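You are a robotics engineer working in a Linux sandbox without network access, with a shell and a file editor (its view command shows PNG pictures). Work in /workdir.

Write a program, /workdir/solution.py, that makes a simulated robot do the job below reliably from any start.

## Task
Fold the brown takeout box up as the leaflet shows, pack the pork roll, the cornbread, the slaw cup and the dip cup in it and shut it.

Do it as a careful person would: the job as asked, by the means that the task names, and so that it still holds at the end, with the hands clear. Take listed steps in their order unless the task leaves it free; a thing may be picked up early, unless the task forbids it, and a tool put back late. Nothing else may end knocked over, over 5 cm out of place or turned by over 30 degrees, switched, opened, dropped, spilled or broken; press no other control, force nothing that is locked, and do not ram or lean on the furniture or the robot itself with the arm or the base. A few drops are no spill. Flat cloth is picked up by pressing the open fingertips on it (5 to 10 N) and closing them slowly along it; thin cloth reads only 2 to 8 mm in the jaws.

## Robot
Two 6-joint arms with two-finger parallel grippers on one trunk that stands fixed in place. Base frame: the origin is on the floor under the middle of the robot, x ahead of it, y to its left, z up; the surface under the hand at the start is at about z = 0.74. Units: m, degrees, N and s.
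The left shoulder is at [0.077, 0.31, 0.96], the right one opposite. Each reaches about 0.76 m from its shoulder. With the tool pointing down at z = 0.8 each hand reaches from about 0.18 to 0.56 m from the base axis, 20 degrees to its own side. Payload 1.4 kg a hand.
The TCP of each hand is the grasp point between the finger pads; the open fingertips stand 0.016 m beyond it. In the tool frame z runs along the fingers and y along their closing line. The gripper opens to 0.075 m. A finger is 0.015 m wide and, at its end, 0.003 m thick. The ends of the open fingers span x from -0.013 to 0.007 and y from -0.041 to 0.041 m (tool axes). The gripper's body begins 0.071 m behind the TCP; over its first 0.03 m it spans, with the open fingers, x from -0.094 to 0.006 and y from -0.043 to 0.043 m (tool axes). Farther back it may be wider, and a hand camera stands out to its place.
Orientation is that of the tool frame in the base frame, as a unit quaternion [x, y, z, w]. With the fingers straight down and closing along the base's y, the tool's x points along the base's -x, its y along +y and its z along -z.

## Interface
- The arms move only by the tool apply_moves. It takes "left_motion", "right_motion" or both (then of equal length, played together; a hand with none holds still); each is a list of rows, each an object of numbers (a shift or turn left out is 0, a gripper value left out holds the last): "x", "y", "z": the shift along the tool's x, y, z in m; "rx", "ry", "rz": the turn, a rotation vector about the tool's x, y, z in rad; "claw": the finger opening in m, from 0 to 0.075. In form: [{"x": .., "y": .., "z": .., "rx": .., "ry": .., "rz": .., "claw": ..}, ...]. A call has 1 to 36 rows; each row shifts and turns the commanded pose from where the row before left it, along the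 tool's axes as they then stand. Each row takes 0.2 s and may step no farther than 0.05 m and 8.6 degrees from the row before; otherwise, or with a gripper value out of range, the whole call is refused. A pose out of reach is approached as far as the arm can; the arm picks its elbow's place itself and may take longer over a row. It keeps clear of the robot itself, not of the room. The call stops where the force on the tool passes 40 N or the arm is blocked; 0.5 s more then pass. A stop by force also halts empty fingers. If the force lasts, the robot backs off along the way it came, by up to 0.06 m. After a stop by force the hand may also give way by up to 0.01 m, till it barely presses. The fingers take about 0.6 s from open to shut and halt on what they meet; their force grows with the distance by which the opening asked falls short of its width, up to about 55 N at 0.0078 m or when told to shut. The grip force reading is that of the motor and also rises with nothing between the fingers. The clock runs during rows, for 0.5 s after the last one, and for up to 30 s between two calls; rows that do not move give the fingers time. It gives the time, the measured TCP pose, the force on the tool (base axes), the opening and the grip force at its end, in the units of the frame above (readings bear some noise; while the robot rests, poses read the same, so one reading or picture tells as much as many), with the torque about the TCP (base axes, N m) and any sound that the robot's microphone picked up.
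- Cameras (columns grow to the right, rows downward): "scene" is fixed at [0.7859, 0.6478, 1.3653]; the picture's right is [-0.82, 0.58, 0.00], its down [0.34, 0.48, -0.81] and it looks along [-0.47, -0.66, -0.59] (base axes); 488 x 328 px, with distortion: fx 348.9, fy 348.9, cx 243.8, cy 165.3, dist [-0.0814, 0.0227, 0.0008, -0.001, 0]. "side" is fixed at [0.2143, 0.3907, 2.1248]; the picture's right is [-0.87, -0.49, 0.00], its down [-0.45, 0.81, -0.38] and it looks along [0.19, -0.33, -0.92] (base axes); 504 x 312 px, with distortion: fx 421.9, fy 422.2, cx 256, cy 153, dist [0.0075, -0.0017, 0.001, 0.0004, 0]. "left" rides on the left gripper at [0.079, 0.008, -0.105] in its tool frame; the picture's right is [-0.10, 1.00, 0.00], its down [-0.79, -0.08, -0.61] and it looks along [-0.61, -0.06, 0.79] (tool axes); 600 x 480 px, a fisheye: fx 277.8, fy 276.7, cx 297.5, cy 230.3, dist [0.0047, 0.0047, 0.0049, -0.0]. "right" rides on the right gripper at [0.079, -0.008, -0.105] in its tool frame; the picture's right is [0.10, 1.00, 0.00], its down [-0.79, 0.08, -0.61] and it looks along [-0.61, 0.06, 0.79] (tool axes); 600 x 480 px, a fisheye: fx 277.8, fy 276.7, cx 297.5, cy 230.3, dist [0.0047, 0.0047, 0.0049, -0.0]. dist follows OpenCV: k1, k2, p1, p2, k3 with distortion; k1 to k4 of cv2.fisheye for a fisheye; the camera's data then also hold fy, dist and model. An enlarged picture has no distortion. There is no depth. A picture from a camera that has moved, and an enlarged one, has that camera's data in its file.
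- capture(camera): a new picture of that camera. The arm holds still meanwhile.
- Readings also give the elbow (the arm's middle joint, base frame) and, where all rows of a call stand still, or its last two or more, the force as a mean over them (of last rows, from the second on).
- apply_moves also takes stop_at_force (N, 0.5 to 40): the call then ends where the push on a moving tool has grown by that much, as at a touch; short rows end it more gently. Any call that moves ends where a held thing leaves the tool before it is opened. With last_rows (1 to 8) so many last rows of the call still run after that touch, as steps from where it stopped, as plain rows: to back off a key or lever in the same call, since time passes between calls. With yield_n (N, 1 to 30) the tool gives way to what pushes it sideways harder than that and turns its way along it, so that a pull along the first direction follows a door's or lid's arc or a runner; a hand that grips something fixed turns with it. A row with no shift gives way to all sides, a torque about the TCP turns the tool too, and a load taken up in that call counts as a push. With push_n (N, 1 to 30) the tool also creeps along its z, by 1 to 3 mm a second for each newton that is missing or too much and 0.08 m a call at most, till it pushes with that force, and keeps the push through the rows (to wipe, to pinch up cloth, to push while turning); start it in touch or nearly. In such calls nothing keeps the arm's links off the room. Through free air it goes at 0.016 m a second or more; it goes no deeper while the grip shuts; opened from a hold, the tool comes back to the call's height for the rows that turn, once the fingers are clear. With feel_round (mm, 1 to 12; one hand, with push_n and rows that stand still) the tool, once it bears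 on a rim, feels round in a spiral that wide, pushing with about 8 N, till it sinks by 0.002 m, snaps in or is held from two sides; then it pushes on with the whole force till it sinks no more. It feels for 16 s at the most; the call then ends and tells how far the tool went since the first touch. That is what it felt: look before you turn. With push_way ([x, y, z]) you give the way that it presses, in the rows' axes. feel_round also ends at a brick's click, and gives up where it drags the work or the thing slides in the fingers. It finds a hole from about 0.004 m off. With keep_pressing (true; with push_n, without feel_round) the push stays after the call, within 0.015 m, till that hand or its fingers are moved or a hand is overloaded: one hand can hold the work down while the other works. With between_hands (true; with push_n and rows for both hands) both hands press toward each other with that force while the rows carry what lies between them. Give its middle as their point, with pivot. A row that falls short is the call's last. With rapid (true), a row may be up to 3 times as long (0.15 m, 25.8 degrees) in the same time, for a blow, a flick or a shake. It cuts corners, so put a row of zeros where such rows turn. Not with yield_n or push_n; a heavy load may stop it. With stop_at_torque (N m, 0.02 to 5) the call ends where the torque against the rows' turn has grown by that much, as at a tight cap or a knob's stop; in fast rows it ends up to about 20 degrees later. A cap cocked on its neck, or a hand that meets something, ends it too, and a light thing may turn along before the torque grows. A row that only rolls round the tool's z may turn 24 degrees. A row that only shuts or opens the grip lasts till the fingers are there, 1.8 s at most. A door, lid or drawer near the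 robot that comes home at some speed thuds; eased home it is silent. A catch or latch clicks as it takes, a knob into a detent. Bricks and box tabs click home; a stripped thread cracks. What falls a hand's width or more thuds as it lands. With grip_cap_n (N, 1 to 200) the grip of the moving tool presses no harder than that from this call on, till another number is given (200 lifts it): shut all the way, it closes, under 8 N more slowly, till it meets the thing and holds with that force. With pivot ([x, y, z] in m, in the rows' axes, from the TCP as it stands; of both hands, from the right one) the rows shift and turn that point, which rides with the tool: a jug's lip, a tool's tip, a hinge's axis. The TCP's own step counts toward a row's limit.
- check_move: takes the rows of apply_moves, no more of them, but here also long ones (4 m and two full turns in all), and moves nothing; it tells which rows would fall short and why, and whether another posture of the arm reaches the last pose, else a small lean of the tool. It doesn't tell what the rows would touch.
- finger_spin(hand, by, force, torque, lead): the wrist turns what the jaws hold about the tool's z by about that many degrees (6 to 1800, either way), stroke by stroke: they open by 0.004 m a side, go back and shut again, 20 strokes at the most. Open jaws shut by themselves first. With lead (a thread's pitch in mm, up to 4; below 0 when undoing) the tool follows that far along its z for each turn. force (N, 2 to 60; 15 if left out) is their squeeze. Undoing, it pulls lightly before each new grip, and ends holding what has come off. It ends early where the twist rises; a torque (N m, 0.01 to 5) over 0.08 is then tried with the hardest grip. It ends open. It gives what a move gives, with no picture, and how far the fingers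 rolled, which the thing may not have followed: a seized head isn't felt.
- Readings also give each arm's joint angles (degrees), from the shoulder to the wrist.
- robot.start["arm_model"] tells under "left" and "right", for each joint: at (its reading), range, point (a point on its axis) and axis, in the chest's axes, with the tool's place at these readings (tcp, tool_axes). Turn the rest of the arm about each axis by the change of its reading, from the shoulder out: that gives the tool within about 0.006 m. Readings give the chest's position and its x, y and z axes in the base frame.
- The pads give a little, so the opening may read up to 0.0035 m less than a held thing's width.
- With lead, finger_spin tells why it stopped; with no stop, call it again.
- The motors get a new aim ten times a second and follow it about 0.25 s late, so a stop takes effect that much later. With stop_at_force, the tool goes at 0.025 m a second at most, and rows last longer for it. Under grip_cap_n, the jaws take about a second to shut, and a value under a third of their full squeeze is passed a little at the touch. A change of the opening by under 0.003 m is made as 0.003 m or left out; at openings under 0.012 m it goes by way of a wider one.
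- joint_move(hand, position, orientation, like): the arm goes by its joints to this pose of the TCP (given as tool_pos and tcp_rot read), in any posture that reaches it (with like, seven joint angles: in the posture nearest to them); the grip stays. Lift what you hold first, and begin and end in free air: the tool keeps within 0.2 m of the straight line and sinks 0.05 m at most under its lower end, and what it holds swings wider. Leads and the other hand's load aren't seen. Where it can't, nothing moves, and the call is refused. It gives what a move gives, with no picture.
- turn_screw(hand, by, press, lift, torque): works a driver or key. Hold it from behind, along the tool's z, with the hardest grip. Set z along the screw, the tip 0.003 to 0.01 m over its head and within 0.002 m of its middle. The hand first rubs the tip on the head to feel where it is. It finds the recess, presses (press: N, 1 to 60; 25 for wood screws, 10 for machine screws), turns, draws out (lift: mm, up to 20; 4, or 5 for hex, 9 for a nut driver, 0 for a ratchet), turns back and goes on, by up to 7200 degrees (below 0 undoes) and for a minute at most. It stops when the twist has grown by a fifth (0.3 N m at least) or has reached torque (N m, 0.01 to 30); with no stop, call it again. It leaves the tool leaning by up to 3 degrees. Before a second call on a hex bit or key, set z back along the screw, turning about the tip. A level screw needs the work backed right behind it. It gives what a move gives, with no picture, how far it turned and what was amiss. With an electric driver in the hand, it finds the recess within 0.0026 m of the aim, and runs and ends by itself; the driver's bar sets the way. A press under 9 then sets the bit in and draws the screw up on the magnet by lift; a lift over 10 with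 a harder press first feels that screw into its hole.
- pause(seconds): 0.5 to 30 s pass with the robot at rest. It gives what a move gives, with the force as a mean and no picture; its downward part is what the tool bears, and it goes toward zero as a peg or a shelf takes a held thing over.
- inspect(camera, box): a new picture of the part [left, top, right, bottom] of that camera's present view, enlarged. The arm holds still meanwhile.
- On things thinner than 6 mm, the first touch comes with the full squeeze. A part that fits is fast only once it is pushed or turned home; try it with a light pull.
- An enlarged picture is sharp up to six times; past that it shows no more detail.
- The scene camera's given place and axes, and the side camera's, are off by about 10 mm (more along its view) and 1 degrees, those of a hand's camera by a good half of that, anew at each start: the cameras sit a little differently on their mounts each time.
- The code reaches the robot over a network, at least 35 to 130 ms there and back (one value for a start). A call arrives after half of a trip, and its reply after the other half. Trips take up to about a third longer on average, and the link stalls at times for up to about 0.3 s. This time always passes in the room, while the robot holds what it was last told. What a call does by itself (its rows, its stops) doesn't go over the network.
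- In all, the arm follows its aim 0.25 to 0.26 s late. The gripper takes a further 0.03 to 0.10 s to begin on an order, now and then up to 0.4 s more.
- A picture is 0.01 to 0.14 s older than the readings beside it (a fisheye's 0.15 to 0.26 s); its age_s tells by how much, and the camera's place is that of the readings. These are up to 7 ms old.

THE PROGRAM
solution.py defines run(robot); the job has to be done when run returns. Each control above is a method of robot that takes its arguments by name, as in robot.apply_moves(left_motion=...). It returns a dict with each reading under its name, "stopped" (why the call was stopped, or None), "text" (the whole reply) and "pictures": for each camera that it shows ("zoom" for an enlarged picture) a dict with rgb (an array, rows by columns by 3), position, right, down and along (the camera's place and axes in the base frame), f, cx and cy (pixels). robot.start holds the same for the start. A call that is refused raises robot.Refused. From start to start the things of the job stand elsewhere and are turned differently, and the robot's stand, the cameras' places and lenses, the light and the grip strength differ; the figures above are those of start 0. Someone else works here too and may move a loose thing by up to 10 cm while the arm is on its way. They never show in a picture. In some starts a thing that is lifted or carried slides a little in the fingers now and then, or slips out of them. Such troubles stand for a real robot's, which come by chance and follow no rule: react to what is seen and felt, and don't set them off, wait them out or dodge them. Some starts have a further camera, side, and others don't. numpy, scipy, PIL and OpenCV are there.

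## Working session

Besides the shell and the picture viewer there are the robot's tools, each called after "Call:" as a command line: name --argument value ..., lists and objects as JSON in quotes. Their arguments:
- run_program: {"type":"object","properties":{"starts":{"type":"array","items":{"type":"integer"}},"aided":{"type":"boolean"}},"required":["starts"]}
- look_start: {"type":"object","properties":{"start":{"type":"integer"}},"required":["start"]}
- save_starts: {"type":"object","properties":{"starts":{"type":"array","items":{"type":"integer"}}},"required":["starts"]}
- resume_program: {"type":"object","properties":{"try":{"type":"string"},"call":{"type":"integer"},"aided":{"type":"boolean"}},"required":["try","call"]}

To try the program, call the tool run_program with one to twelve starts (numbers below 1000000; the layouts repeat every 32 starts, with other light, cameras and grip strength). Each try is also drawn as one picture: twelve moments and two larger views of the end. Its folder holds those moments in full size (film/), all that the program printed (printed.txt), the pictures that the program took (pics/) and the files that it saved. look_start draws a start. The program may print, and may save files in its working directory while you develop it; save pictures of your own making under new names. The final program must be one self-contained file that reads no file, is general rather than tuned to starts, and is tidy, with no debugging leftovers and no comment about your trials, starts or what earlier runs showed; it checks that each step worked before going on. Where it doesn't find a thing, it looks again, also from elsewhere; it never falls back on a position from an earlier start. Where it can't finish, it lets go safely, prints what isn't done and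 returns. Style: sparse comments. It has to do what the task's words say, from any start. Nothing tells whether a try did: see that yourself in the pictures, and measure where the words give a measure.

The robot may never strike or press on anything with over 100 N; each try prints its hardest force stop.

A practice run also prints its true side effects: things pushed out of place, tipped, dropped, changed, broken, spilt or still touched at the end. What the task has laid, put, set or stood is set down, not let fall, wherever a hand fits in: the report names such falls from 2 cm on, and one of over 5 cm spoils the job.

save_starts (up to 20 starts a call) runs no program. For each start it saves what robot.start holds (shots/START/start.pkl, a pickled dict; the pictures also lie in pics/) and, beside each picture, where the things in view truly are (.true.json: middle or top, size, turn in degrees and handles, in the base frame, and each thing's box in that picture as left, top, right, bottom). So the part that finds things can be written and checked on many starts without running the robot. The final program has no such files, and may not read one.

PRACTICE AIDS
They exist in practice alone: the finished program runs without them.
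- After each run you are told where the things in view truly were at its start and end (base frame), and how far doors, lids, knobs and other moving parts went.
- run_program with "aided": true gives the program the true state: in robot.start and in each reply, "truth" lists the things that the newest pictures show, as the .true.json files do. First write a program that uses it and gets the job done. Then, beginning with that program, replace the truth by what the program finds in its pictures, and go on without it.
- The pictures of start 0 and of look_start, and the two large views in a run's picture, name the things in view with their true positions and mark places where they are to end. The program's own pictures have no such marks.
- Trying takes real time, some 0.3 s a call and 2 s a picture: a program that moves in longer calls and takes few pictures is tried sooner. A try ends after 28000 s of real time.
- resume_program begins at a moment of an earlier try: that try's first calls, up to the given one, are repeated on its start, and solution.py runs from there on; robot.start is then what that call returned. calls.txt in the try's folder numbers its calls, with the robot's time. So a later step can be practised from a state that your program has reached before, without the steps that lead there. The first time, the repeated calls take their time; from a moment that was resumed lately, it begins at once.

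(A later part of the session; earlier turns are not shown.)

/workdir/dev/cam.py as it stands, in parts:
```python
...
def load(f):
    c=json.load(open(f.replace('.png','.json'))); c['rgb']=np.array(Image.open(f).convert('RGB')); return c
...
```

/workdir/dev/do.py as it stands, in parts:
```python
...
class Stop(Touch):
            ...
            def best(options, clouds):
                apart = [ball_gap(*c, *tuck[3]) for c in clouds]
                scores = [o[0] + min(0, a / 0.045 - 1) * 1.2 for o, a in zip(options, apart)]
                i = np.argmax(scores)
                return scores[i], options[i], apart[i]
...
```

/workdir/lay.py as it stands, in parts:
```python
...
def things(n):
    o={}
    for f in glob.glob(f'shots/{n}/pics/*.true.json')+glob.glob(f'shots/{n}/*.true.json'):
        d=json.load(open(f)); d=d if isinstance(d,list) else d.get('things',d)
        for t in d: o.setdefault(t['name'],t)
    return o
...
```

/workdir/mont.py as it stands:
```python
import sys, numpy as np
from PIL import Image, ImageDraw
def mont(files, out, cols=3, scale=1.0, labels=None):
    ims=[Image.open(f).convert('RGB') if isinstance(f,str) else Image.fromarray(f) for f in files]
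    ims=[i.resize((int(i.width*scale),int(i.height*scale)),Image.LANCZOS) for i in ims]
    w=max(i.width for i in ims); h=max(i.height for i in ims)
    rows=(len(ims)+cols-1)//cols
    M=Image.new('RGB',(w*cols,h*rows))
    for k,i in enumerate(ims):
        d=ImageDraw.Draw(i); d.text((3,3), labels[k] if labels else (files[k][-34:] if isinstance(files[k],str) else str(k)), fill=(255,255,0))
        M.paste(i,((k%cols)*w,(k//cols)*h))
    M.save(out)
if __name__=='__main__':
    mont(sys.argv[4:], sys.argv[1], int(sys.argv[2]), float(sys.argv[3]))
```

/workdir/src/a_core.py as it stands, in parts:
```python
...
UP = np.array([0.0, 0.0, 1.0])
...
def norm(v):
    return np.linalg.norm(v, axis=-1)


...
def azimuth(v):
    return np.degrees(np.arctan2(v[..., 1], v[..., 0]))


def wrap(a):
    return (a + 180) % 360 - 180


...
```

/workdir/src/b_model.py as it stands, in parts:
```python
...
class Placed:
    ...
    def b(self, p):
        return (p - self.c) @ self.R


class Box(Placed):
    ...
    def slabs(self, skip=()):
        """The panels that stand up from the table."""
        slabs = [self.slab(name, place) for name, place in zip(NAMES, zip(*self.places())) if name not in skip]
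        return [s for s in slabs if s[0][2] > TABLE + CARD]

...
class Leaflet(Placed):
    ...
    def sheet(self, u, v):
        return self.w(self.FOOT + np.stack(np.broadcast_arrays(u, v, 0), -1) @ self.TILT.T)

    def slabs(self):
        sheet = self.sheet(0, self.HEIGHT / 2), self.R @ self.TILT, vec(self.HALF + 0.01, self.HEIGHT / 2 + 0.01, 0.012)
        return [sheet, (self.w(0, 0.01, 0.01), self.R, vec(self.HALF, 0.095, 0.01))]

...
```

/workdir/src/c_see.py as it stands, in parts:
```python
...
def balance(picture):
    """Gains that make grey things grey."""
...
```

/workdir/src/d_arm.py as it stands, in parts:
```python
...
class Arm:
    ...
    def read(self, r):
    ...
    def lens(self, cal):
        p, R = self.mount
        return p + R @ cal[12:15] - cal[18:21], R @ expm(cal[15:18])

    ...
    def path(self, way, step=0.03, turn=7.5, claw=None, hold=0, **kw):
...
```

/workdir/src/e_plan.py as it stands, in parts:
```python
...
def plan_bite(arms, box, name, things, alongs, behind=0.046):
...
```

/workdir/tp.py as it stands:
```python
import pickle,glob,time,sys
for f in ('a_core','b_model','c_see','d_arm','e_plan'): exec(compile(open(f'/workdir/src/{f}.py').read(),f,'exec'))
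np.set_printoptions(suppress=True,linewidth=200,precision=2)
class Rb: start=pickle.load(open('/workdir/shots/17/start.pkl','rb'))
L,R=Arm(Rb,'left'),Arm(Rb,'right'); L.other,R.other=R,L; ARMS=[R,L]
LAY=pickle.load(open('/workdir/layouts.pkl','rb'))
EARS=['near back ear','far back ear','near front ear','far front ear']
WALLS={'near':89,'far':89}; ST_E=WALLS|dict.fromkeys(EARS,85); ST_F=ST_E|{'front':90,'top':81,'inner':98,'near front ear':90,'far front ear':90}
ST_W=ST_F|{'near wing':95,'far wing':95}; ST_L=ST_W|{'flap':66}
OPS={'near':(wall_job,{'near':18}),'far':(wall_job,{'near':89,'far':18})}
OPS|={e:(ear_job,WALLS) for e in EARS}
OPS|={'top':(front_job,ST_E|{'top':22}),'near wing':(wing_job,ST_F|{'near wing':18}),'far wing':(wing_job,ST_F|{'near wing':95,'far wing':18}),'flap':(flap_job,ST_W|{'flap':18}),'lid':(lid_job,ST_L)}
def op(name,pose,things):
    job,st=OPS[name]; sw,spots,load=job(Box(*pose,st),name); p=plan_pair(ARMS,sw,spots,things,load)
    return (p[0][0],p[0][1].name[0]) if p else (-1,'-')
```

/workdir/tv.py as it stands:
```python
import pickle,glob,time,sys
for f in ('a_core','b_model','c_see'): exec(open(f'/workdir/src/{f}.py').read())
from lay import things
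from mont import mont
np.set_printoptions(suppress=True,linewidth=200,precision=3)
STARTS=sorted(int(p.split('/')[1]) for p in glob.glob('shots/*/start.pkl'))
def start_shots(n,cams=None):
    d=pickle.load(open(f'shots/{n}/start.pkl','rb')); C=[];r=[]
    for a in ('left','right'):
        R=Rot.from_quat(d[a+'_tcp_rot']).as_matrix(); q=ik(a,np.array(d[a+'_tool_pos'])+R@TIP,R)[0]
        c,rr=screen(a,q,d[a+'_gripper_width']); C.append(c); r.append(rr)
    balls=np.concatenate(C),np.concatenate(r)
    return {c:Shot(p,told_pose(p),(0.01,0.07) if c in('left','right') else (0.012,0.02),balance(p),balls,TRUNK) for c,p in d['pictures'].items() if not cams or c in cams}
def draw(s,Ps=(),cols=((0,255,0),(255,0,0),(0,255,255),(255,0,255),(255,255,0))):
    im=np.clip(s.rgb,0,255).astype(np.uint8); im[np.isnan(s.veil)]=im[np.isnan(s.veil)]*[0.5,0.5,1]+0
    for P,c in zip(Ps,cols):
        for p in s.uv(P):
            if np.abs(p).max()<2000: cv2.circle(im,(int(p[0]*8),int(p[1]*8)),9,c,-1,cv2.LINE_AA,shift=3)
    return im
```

```bash
cd /workdir; sed -n 146,212p src/e_plan.py; cat lay.py; python3 - <<'E'
import pickle,numpy as np
np.set_printoptions(suppress=True,linewidth=200,precision=3)
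L=pickle.load(open('layouts.pkl','rb'))
print(type(L)); k=list(L)[0]; print(k,L[k])
E
```

```text
    def __init__(self, touches, touched=()):
        self.touches, self.touched = touches, touched or (touches[0].name,)

    def postures(self, hand, middle):
        return postures(hand, middle, (0, 10, 20, 30, 40))

    def options(self, arm, things, count=12):
        """The best unlike postures: merit, axes, the pose to come from and the balls that the arm sweeps."""
        first, middle = self.touches[0], self.touches[len(self.touches) // 2].P
        Rs = self.postures(arm.name, middle)
        Rs = Rs[arm.solve(middle, self.touches[len(self.touches) // 2].turn @ Rs)[1] > 3]
        if not len(Rs):
            return []
        axes = [t.turn @ Rs for t in self.touches]
        tips = [t.tips(R) for t, R in zip(self.touches, axes)]
        entry = tips[0] + first.away * 0.012 - axes[0][..., 2] * 0.045
        moments = [(entry, axes[0], ZERO, first.box, (), first.width), (tips[0] + first.away * 0.012, axes[0], ZERO, first.box, self.touched, first.width)]
        moments += [(tip, R, t.force, t.box, self.touched, t.width) for tip, R, t in zip(tips, axes, self.touches)]
        flaws = [t.flaw(R, tip) for tip, R, t in zip(tips, axes, self.touches)]
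        score = rate(arm, moments, things) - np.max(flaws[1:], 0) - 0.1 * (1 + axes[0][:, 2, 2])
        out = []
        for i in np.argsort(-score):
            if score[i] < 0.2 or len(out) == count:
                break
            if all(np.trace(Rs[i].T @ o[1]) < 2.8 for o in out):
                picks = [moments[k] for k in (0, 2, len(moments) // 2, -3, -1)]
                qs = [arm.joints(m[0][i], m[1][i]) for m in picks]
                out.append((score[i], Rs[i], entry[i], cloud(arm, qs[1::2], [loaded(arm.name, q, m[2]) for q, m in zip(qs, picks)])))
        return out


CHAIN = ('front', 'top', 'inner')


class Straddle(Touch):
    """A touch by the inner one of the open fingers, with the other outside the front wall."""

    def outward(self, Rs):
        return Rs[..., 1] * np.sign(Rs[..., 1] @ -self.box.R[:, 1])[..., None] * self.width / 2

    def tips(self, Rs):
        return super().tips(Rs) + self.outward(Rs)

    def flaw(self, Rs, tips):
        return 0 * tips[:, 0]


class Saddle(Straddle):
    """The fingers astride the upright front wall, the inner tip that far inside it and below its top."""

    def __init__(self, box, along, inside, below, width, load):
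        slope = np.degrees(np.arctan2(below + 0.005, inside - 0.005))
        super().__init__(box.bent({'front': 90, 'top': 80, 'inner': min(100, 10 + slope)}), 'inner', 0.03, along, 0, 0, width)
        O, M = self.box.hinge('front')
        self.P, self.force = O + M @ vec(span('front') - below, along, inside), -UP * load

    def tips(self, Rs):
        return self.P + UP * lowest(Rs)[..., None] + self.outward(Rs)


class Rollover(Sweep):
    """One finger carries the front wall up and the inner wall over; the other closes on the wall from outside."""

    def __init__(self, box, along):
        now = [box.angles[n] for n in CHAIN]
        overlap = span('top') * sind(sum(now))
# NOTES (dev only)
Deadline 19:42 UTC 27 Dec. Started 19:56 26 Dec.
import json,glob,pickle,numpy as np,cv2
exec(open('dev/core.py').read())
HALF=np.array([(0,-202),(95.9,-202),(99,-145.5),(142.3,-147.7),(152.5,-128),(154.4,88.8),(152.5,128),(142.3,147.7),(97.2,150.7),(124,169),(141.5,200.4),(141.5,293.3),(97.2,310.2),(80,362),(0,362)])/1000
OUT=np.r_[HALF,HALF[-2:0:-1]*[-1,1]]
def things(n):
    o={}
    for f in glob.glob(f'shots/{n}/pics/*.true.json')+glob.glob(f'shots/{n}/*.true.json'):
        d=json.load(open(f)); d=d if isinstance(d,list) else d.get('things',d)
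        for t in d: o.setdefault(t['name'],t)
    return o
if __name__=='__main__':
    import sys; sys.path.insert(0,'dev'); import cam
    tiles=[]
    for n in range(31):
        o=things(n); b=o['brown takeout box']; c=np.array(b['centre'][:2]); yaw=b['yaw']%360
        print(n,c,yaw,[(k[:4],(np.round((np.array(o[k]['centre'][:2])-c)@rz(yaw)[:2,:2]*100).astype(int)).tolist()) for k in ('pork roll','cornbread','slaw cup','dip cup') if k in o])
        cm=cam.load(glob.glob(f'shots/{n}/pics/*side.png')[0]); res=0.004
        im=cam.ortho(cm,(0,0),180,(-0.95,0.05),(-0.7,0.7),res,0.74).copy()
        px=lambda p:(int((0.7-p[1])/res),int((0.95-p[0])/res))
        cv2.polylines(im,[np.array([px(c+rz(yaw)[:2,:2]@p) for p in OUT])],True,(255,255,0),1)
        for s in (1,-1): cv2.circle(im,px((0.06,0.3*s)),4,(255,0,0),-1)
        tiles.append(im)
    from mont import mont
    mont(tiles[:30],'m2.png',6,1.0,[str(i) for i in range(30)])
<class 'dict'>
0 {'box': array([  0.41 ,  -0.202, 112.075]), 'leaflet': array([   0.636,   -0.468, -131.558]), 'outs': array([[-0.707,  0.707,  0.   ],
       [ 0.707,  0.707,  0.   ],
       [ 0.707, -0.707, -0.   ]]), 'reach': array([-0.226,  0.723,  0.926]), 'foods': {'pork roll': (0.568, 0.06, 72.0), 'cornbread': (0.741, 0.09, 101.0), 'slaw cup': (0.68, -0.028, 83.0), 'dip cup': (0.636, 0.201, 179.0)}}
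```

```bash
cd /workdir; cat > lay2.py <<'E'
from tp import *
def tf(l):
    o=l['outs'][0]; k=np.argmin([ (oo[0]) for oo in l['outs']]); o=l['outs'][k]
    V=-o; U=np.cross(UP,V); return U,V,-l['reach'][k]
def tp_(l,p):
    U,V,e=tf(l); return np.array([p[0]*U[0]+p[1]*U[1],p[0]*V[0]+p[1]*V[1]])
def pose_of(l,u,v,dy=0):
    U,V,e=tf(l); c=U*u+V*v; return (c[0],c[1],azimuth(-V)%360+dy)
if __name__=='__main__':
  for n,l in sorted(LAY.items(),key=lambda kv:(round(azimuth(tf(kv[1])[1])/45),tf(kv[1])[2])):
    U,V,e=tf(l); lf=Leaflet(*l['leaflet']); a,b=lf.sheet(-.21,0),lf.sheet(.21,0)
    end=[r for o,r in zip(l['outs'],l['reach']) if o@U>0.9]
    print(n,'T' if V[1]<-.5 else 'S','e %.3f end %.2f'%(e,end[0] if end else 9),'box',tp_(l,l['box']),'%.0f'%wrap(l['box'][2]-azimuth(-V)),'leaf',tp_(l,a),tp_(l,b),' '.join('%s%.2f,%.2f'%(k[0],*tp_(l,f)) for k,f in l['foods'].items()))
E
python3 lay2.py
```

```text
22 T e 0.117 end 0.67 box [0.12 0.29] -13 leaf [0.14 0.51] [-0.28  0.55] p0.46,0.28 c0.37,0.18 s0.39,0.52 d0.40,0.39
27 T e 0.126 end 0.62 box [0.16 0.35] -12 leaf [0.27 0.59] [-0.15  0.61] p0.40,0.27 c0.45,0.42 s0.50,0.22 d0.32,0.21
4 T e 0.127 end 0.83 box [0.23 0.36] -2 leaf [0.4  0.52] [-0.02  0.53] p0.65,0.26 c0.67,0.39 s0.53,0.26 d0.59,0.43
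12 T e 0.128 end 0.72 box [0.13 0.27] 6 leaf [0.42 0.57] [-0.    0.53] p0.54,0.25 c0.44,0.37 s0.53,0.46 d0.39,0.18
8 T e 0.129 end 0.72 box [0.19 0.34] 5 leaf [0.25 0.51] [-0.16  0.54] p0.53,0.25 c0.49,0.38 s0.58,0.42 d0.46,0.54
24 T e 0.130 end 0.72 box [0.13 0.3 ] -15 leaf [0.22 0.54] [-0.19  0.49] p0.42,0.27 c0.53,0.42 s0.41,0.50 d0.33,0.17
28 T e 0.130 end 0.67 box [0.08 0.3 ] 2 leaf [0.24 0.53] [-0.18  0.56] p0.41,0.27 c0.53,0.32 s0.45,0.49 d0.33,0.50
11 T e 0.131 end 0.77 box [0.2  0.31] 14 leaf [0.34 0.62] [-0.07  0.54] p0.49,0.28 c0.54,0.42 s0.67,0.25 d0.42,0.40
14 T e 0.131 end 0.73 box [0.15 0.31] 15 leaf [0.35 0.55] [-0.07  0.52] p0.49,0.23 c0.58,0.35 s0.46,0.46 d0.37,0.18
16 T e 0.132 end 0.83 box [0.35 0.3 ] -4 leaf [0.43 0.51] [0.01 0.54] p0.54,0.50 c0.67,0.37 s0.73,0.23 d0.61,0.25
6 T e 0.133 end 0.77 box [0.17 0.31] 24 leaf [0.29 0.61] [-0.13  0.57] p0.68,0.27 c0.55,0.34 s0.47,0.52 d0.52,0.24
1 T e 0.137 end 0.67 box [0.07 0.31] -8 leaf [0.33 0.54] [-0.09  0.57] p0.51,0.23 c0.56,0.32 s0.47,0.45 d0.39,0.28
31 T e 0.139 end 0.77 box [0.17 0.29] 20 leaf [0.42 0.63] [0.01 0.51] p0.68,0.32 c0.49,0.42 s0.51,0.21 d0.41,0.18
25 T e 0.177 end 0.72 box [0.14 0.35] 0 leaf [0.27 0.57] [-0.15  0.64] p0.44,0.40 c0.49,0.50 s0.40,0.27 d0.57,0.38
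15 T e 0.178 end 0.67 box [0.07 0.37] -7 leaf [0.27 0.57] [-0.15  0.57] p0.52,0.31 c0.37,0.27 s0.37,0.40 d0.45,0.50
20 T e 0.178 end 0.82 box [0.21 0.34] -4 leaf [0.48 0.58] [0.06 0.63] p0.62,0.28 c0.61,0.42 s0.52,0.25 d0.53,0.34
29 T e 0.179 end 0.67 box [0.04 0.36] 8 leaf [0.21 0.62] [-0.21  0.57] p0.50,0.36 c0.34,0.25 s0.34,0.38 d0.34,0.49
3 T e 0.180 end 0.72 box [0.12 0.33] 3 leaf [0.37 0.62] [-0.05  0.62] p0.49,0.24 c0.47,0.34 s0.61,0.39 d0.35,0.48
10 T e 0.183 end 0.67 box [0.06 0.38] 15 leaf [0.38 0.55] [-0.04  0.58] p0.49,0.39 c0.42,0.49 s0.35,0.39 d0.33,0.28
7 T e 0.193 end 0.67 box [0.11 0.36] 9 leaf [0.37 0.62] [-0.05  0.63] p0.45,0.52 c0.46,0.34 s0.28,0.51 d0.38,0.39
0 T e 0.226 end 0.72 box [0.15 0.43] -23 leaf [0.32 0.67] [-0.1  0.7] p0.44,0.36 c0.59,0.46 s0.46,0.50 d0.59,0.31
23 S e 0.179 end 0.37 box [-0.23  0.34] -11 leaf [-0.17  0.58] [-0.59  0.63] p0.13,0.43 c0.06,0.53 s0.06,0.30 d0.25,0.50
2 S e 0.182 end 0.37 box [-0.18  0.4 ] -10 leaf [-0.15  0.64] [-0.56  0.58] p0.21,0.32 c0.06,0.30 s0.14,0.56 d0.18,0.42
19 S e 0.224 end 0.33 box [-0.29  0.45] 22 leaf [0.02 0.7 ] [-0.4   0.67] p0.01,0.37 c0.09,0.57 s0.17,0.51 d0.17,0.40
5 S e 0.226 end 0.42 box [-0.2   0.41] -37 leaf [-0.05  0.64] [-0.47  0.61] p0.27,0.38 c0.11,0.32 s0.13,0.65 d0.07,0.46
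13 S e 0.229 end 0.43 box [-0.18  0.38] -17 leaf [0.04 0.62] [-0.38  0.65] p0.21,0.38 c0.09,0.30 s0.11,0.59 d0.25,0.65
9 S e 0.234 end 0.67 box [0.09 0.45] 3 leaf [0.23 0.65] [-0.19  0.63] p0.49,0.35 c0.35,0.33 s0.47,0.58 d0.36,0.42
26 S e 0.234 end 0.33 box [-0.26  0.45] 4 leaf [-0.07  0.63] [-0.49  0.62] p0.17,0.56 c0.10,0.45 s0.00,0.41 d0.23,0.41
17 S e 0.234 end 0.32 box [-0.21  0.42] -4 leaf [-0.    0.68] [-0.42  0.65] p0.04,0.49 c0.07,0.35 s0.19,0.58 d0.21,0.46
21 S e 0.274 end 0.38 box [-0.23  0.43] -21 leaf [0.02 0.76] [-0.39  0.68] p0.25,0.47 c0.07,0.47 s0.14,0.57 d-0.01,0.58
30 S e 0.281 end 0.37 box [-0.17  0.47] -25 leaf [-0.09  0.76] [-0.51  0.77] p0.20,0.50 c0.08,0.38 s0.09,0.61 d0.16,0.37
18 S e 0.287 end 0.37 box [-0.21  0.42] 2 leaf [0.1  0.77] [-0.32  0.73] p0.14,0.63 c0.06,0.34 s0.12,0.48 d0.20,0.36
```

```bash
cd /workdir; cat > fmap.py <<'E'
import os; os.environ['OMP_NUM_THREADS']=os.environ['OPENBLAS_NUM_THREADS']='1'
from lay2 import *
n=int(sys.argv[1]); l=LAY[n]; things=Leaflet(*l['leaflet']).slabs(); out=open(f'fmap{n}.txt','w')
us,vs,ds=eval(sys.argv[2])
NIPS={'near':({},(-.04,0,.04),.011),'far':({'near':89},(-.04,0,.04),.011),'top':(ST_E,(-.02,0,.02),.009),'near wing':(ST_F,(-.02,0,.02),.011),'far wing':(ST_F|{'near wing':95},(-.02,0,.02),.011),'flap':(ST_W,(-.02,0,.02),.011)}
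print('u v d |',*OPS,'| nips',*NIPS,file=out,flush=True)
for v in vs:
  for d in ds:
    for u in us:
        pose=pose_of(l,u,v,d); r=[op(k,pose,things) for k in OPS]
        nb=[plan_bite(ARMS,Box(*pose,st),k,things,al,be) for k,(st,al,be) in NIPS.items()]
        print('%5.2f %.2f %3d |'%(u,v,d),*['%3.0f%s'%(max(s,0)*100,h) for s,h in r],'|',*['%3.0f%s'%(max(b[0],0)*100,b[1].name[0]) for b in nb],file=out,flush=True)
E
nohup python3 fmap.py 4 "(.05,.15,.25,.35,.45),(.30,.35),(0,-12,12)" >f4.err 2>&1 &
nohup python3 fmap.py 26 "(-.25,-.15,-.05,.05,.15),(.41,.46),(0,-15,15)" >f26.err 2>&1 &
sleep 5; python3 - <<'E'
import sys; sys.path.insert(0,'.')
from mont import mont
import glob,cv2
ims=[cv2.cvtColor(cv2.imread(glob.glob(f'shots/{n}/pics/*scene.png')[0]),cv2.COLOR_BGR2RGB) for n in (22,4,16,9,17,0)]
mont(ims,'m.png',3,1.3,['22','4','16','9','17','0'])
E
```

```text
(no output)
```

View /workdir/m.png

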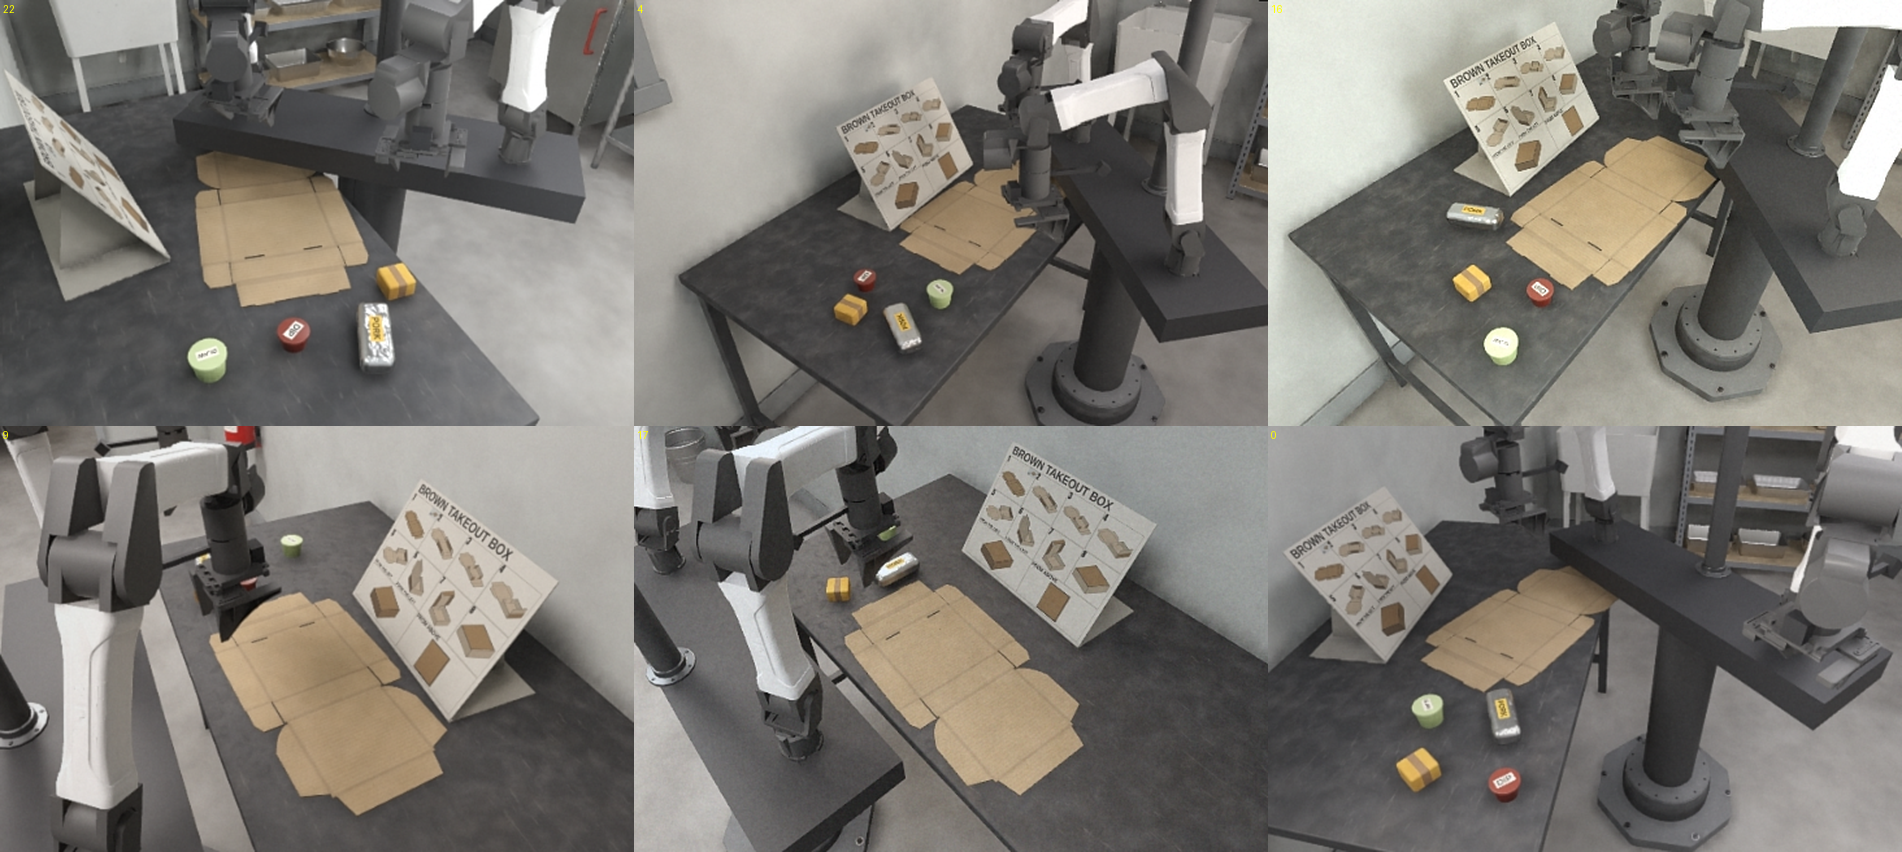

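```bash
cd /workdir; ls runs/073_start17/pics | head -40; python3 - <<'E'
import sys; sys.path.insert(0,'.')
from mont import mont
import glob,cv2
fs=sorted(glob.glob('runs/073_start17/pics/*left.png'))[1:9]
ims=[cv2.cvtColor(cv2.imread(f),cv2.COLOR_BGR2RGB) for f in fs]
mont(ims,'m.png',4,0.8,[f[-14:] for f in fs])
E
```

```text
464_right.json
464_right.png
472_right.json
472_right.png
484_right.json
484_right.png
490_right.json
490_right.png
501_left.json
501_left.png
508_left.json
508_left.png
519_right.json
519_right.png
526_right.json
526_right.png
536_left.json
536_left.png
545_left.json
545_left.png
555_right.json
555_right.png
563_right.json
563_right.png
570_scene.json
570_scene.png
571_side.json
571_side.png
```

View /workdir/m.png

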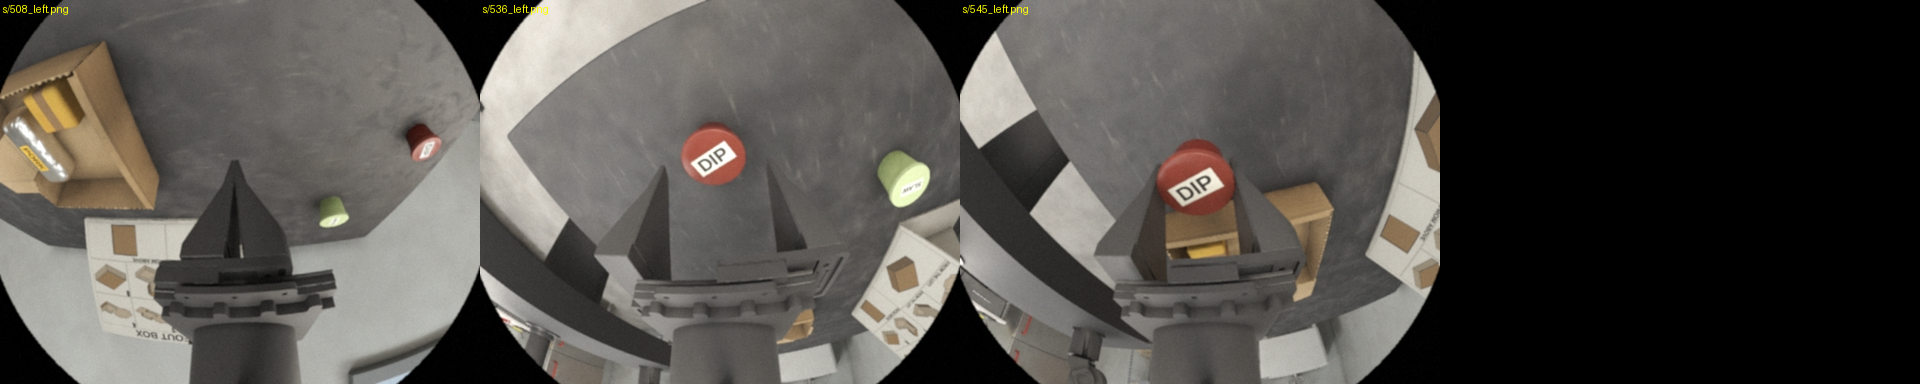

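```bash
cd /workdir; sleep 420; cat fmap4.txt fmap26.txt; cat f4.err f26.err
```

```text
u v d | near far near back ear far back ear near front ear far front ear top near wing far wing flap lid | nips near far top near wing far wing flap
 0.05 0.30   0 |   0-  64r   0-  15r  87l  84r  87l   0-   0-   0-   0- |   0r  96r  62r   0r   0r   0r
 0.15 0.30   0 |  78l  74r   0-  77r  89l  83r  96l   0-  65r   0-  92r |  87r 100r  62r   0r   3r   0r
 0.25 0.30   0 |  82l  66r   2l  86r  88l  39r  95l   0-  71r   0-  93r | 100r 100r  62l   0r  63r   0r
 0.35 0.30   0 |  83l  65r  81r  85r  86l   0-  86l  64l  79r  76r  93r |  91r  85r  62l   0r 100r  12r
 0.45 0.30   0 |  42l  61r  85r  86r  75l   0-   0-  80l  80r  79r  19r |  75r  69r  26l  98r 100r  87l
 0.05 0.30 -12 |  31l  76r   0-   0-  87l  85r  89l   0-   0-   0-   0- |   0r  96r  62r   0r   0r   0r
 0.15 0.30 -12 |  81l  77r   0-  69r  89l  84r  94l   0-   0r   0-  37r |  96r 100r  62r   0r   0r   0l
 0.25 0.30 -12 |  84l  80r  40l  84r  87l  56r  92l   0-  67r   0-  93r | 100r 100r  62l   0r   0r   0l
 0.35 0.30 -12 |  84l  79r  84r  85r  80l   0-   0-  67l  81r   0-  93r |  85r  91r  26l   0r  93r   0r
 0.45 0.30 -12 |  53l  65r  85r  85r  58l   0-   0-  80l  82r  78r  30r |  73l  75r   0r  89r 100r  51r
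 0.05 0.30  12 |   0-  60r   0-  61r  88l  84r  57l   0-   0-   0-  22r |   0r  96r  34r   0r   0r   0r
 0.15 0.30  12 |  56l  62r   0-  83r  89l  77r  97l   0-  64r   0-  92r |  70r 100r  62r   0r   0r   0r
 0.25 0.30  12 |  79l  60r   9r  84r  89l  69l  96l   0-  36r  70r  93r | 100r  96r  62l   0r  39r   0r
 0.35 0.30  12 |  81l  65r  85r  83r  88l   7l  93l  59l  44r  79r  93r |  85r  80r  62l  75r  10r  32r
 0.45 0.30  12 |  30l  11r  85r  86r  82l   0-  51l  78l   0-  81r  30r |  75r   0r  40l 100r   8r  80r
 0.05 0.35   0 |  51l   0-   0-  56r  88l  82r  96l   0-   0-   0-  81r |  55r   0r  62r   0r   6r   0r
 0.15 0.35   0 |  78l   0-   0-  71r  89l  70r  95l   0-  63r   0-  90r |  96r  14r  62r   0r   0r   0r
 0.25 0.35   0 |  83l   0-  77r  83r  88l  31r  92l   0-  31r   0r  91r | 100r   0r  62l   0r  14r   0r
 0.35 0.35   0 |  82l   0-  86r  82r  80l   0-   0-  75l  16r  78r  91r |  85r   0r  26l  75r   0r  26r
 0.45 0.35   0 |  37l   0-  84r  80r  61l   0-   0-  81l   0-  81r  28r |  75r   0r   0l 100r   0r  87l
 0.05 0.35 -12 |  59l   0-   0-  61r  88l  77r  94l   0-   0-   0-   0- |  85r   6r  62r   0r   0r   0r
 0.15 0.35 -12 |  82l   0-   0-  76r  88l  56r  86l   0-  58r   0-  89r | 100r  28r  62l   0r   0r   0r
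 0.25 0.35 -12 |  84l   0-  78l  83r  80l   0-   0-   0-  78r   0-  91r | 100r   5r  26l   0r  63r   0r
 0.35 0.35 -12 |  83l   0-  86r  86r  65l   0-   0-  79l  80r  62r  91r |  85r   0r   0l  41r 100r   1r
 0.45 0.35 -12 |  30l   0-  83r  83r  37l   0-   0-  81l  80r  80r   0- |  69r   0r   0r 100r 100r  92l
 0.05 0.35  12 |   0-   0-   0-  72r  88l  83r  96l   0-   0-   0-  87r |   0r  27r  45l   0r   0r  12r
 0.15 0.35  12 |  62l   0-   0-  77r  89l  71r  96l   0-  57r  50r  90r |  96r   0r  62r   0r   0r   0r
 0.25 0.35  12 |  81l   0-  80r  77r  88l  16r  95l   0r   0-  77r  92r |  96r   0r  62l   0r   0r   0r
 0.35 0.35  12 |  81l   0-  85r  66r  87l   0-  92l  74l   0-  79r  89r |  85r   0r  62l 100r   0r  98r
u v d | near far near back ear far back ear near front ear far front ear top near wing far wing flap lid | nips near far top near wing far wing flap
-0.25 0.41   0 |  78l  57r  83r  77r  81r  73r  94l   0-   0-   0-  81r | 100r 100r  62r  87r  88r  98r
-0.15 0.41   0 |  72l  57r  87r  83r  85r  83l  95l   0-   0-   0r  89r |  91r 100r  62r  95r 100r  98r
-0.05 0.41   0 |  75r  57r  88r  84r  83r  85l  94l   0r  48r  75r  92r |  85r  79r  62l  96r 100r  98r
 0.05 0.41   0 |  76r  57l  89r  85r  88l  84l  91l  77l  67r  81r  93r |  85l  79l  62l  95r 100r  98r
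 0.15 0.41   0 |  72r  58l  89r  83r  87l  83l  89l  76l  74r  82r  95r |  91l 100l  62l  87r  87r  95r
-0.25 0.41 -15 |  78l  60r  82r  78r  88l  61r  95l   0-   0-   0-  81r | 100r 100r  62r  98r 100r  98r
-0.15 0.41 -15 |  80l  62r  87r  83r  89l  64l  95l   0-   0r   0r  88r |  96r  96r  62r  23r 100r  98r
-0.05 0.41 -15 |  79l  61r  88r  84r  71r  78l  95l   0r  71r  80r  91r |  95r  85r  62l  14r 100r  98r
 0.05 0.41 -15 |  76r  73r  85r  85r  88l  78l  93l  53l  79r  82r  94r |  85r  80r  62l  14r 100r  98r
 0.15 0.41 -15 |  71r  65r  86r  84r  86l  79l  91l  37l  79r  82r  89r |  88l  77l  62l  11r 100r  91r
-0.25 0.41  15 |  73l  22r  83r  75r  83r  75r  62l   0-   0-   0-  51r | 100r 100r  62r  84r   0r  87r
-0.15 0.41  15 |  71l  65l  86r  79r  83r  84l  92l   0-   0-   0-  88r |  88r  77r  62r  77r   0r  98r
-0.05 0.41  15 |  78r  75l  88r  78r  86r  85l  93l  72l   0-  62r  91r |  85l  80l  62r  79r   0r  98r
 0.05 0.41  15 |  79r  76l  89r  78r  71r  84l  92l  75l   0-  80r  92r |  95l  85l  62l  76r   0r  98r
 0.15 0.41  15 |  80r  68l  89r  64r  87l  83l  88l  75l  55l  82r  95r |  96l  96l  62l  63r   0r  93r
-0.25 0.46   0 |  79l   0-  81r  74r  79r  45r  93l   0-   0-   0-   0r |  83r   0r  62r  72r   0r  93r
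-0.15 0.46   0 |  78l   0-  85r  77r  71r  77l  93l   0-   0-   0-  84r |  79r   0r  62r  83r   0r  98r
-0.05 0.46   0 |  79l  15r  88r  80r  71r  79l  93l  74l   0-  47r  86r |  79r   0r  62l  76r   0r  98r
 0.05 0.46   0 |  79r  52l  89r  79r  88l  81l  91l  78l   0-  80r  91r |  79l   0r  62l  83r   0r  98r
 0.15 0.46   0 |  78r  36l  89r  77r  85l  77l  87l  78l   0-  82r  73r |  79l   0r  62l  73r   0r  93r
-0.25 0.46 -15 |  81l   0-  80r  74r  85l   0-  94l   0-   0-   0-   6r |  85r   5r  62r  88r 100r  98r
-0.15 0.46 -15 |  81l   0-  85r  81r  88l   0-  94l   0-   0-   0r  86r |  85r  11r  49r  99r 100r  98r
-0.05 0.46 -15 |  82l   0-  88r  83r  89l  55l  93l  39l  62r  74r  90r |  85r  19r  62l 100r 100r  98r
 0.05 0.46 -15 |  77r  58r  87r  84r  88l  65l  92l  78l  77r  81r  91r |  80r  69r  62l 100r 100r  98r
 0.15 0.46 -15 |  76r  19l  86r  85r  85l  68l  89l  77l  77r  82r  62r |  76l   0r  62l  95r  95r  89r
-0.25 0.46  15 |  72l   0-  82r   0-  82r  74l  30l   0-   0-   0-   0r |  83r   0r  62r  65r   0r  79r
```

```bash
cd /workdir; cat > t.py <<'E'
from tv import *
tiles=[]
for n in (0,4,9,16,22,13,27,33,36,1017):
    o=things(n); sh=start_shots(n)
    for f in ('pork roll','cornbread','slaw cup','dip cup'):
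        if f not in o: continue
        c=np.array(o[f]['centre']); best=None
        for k,s in sh.items():
            uv=s.uv(c); ok=np.isfinite(s.read('light',c[None]))[0]
            if ok:
                px=norm(s.uv(c+0.01*s.R[:,0])-uv)
                if best is None or px>best[0]: best=px,s,uv
        if best is None: tiles.append(np.zeros((150,150,3),np.uint8)); continue
        px,s,uv=best; k=150/(px*20)
        M=np.array([[k,0,75-k*uv[0]],[0,k,75-k*uv[1]]])
        tiles.append(cv2.warpAffine(np.clip(s.lens['rgb']*balance(s.lens),0,255).astype(np.uint8),M,(150,150),flags=cv2.INTER_CUBIC))
mont(tiles,'m.png',12,1.05)
print({k:v for k,v in things(4).items() if k in('pork roll','cornbread','slaw cup','dip cup')})
E
python3 t.py; python3 - <<'E'
import sys; sys.path.insert(0,'.')
from mont import mont
import glob,cv2
fs=['runs/073_start17/pics/%s.png'%s for s in ('464_right','472_right','484_right','490_right','519_right','555_right')]
ims=[cv2.cvtColor(cv2.imread(f),cv2.COLOR_BGR2RGB) for f in fs]
mont(ims,'m2.png',3,1.0,[f[-14:] for f in fs])
E
```

```text
{'pork roll': {'name': 'pork roll', 'centre': [0.644, 0.273, 0.759], 'size': [0.125, 0.052, 0.038], 'yaw': -77.0, 'tilt': 0, 'foot_top_z': [0.74, 0.778], 'box': [274, 73, 295, 105]}, 'cornbread': {'name': 'cornbread', 'centre': [0.75, 0.199, 0.757], 'size': [0.052, 0.052, 0.034], 'yaw': 143.0, 'tilt': 0, 'foot_top_z': [0.74, 0.774], 'box': [304, 95, 323, 113]}, 'slaw cup': {'name': 'slaw cup', 'centre': [0.554, 0.19, 0.76], 'size': [0.056, 0.056, 0.04], 'yaw': -61.0, 'tilt': 0, 'foot_top_z': [0.74, 0.78], 'box': [258, 103, 272, 118]}, 'dip cup': {'name': 'dip cup', 'centre': [0.716, 0.113, 0.756], 'size': [0.05, 0.05, 0.032], 'yaw': 52.0, 'tilt': 0, 'foot_top_z': [0.74, 0.772], 'box': [302, 120, 315, 133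]}}
```

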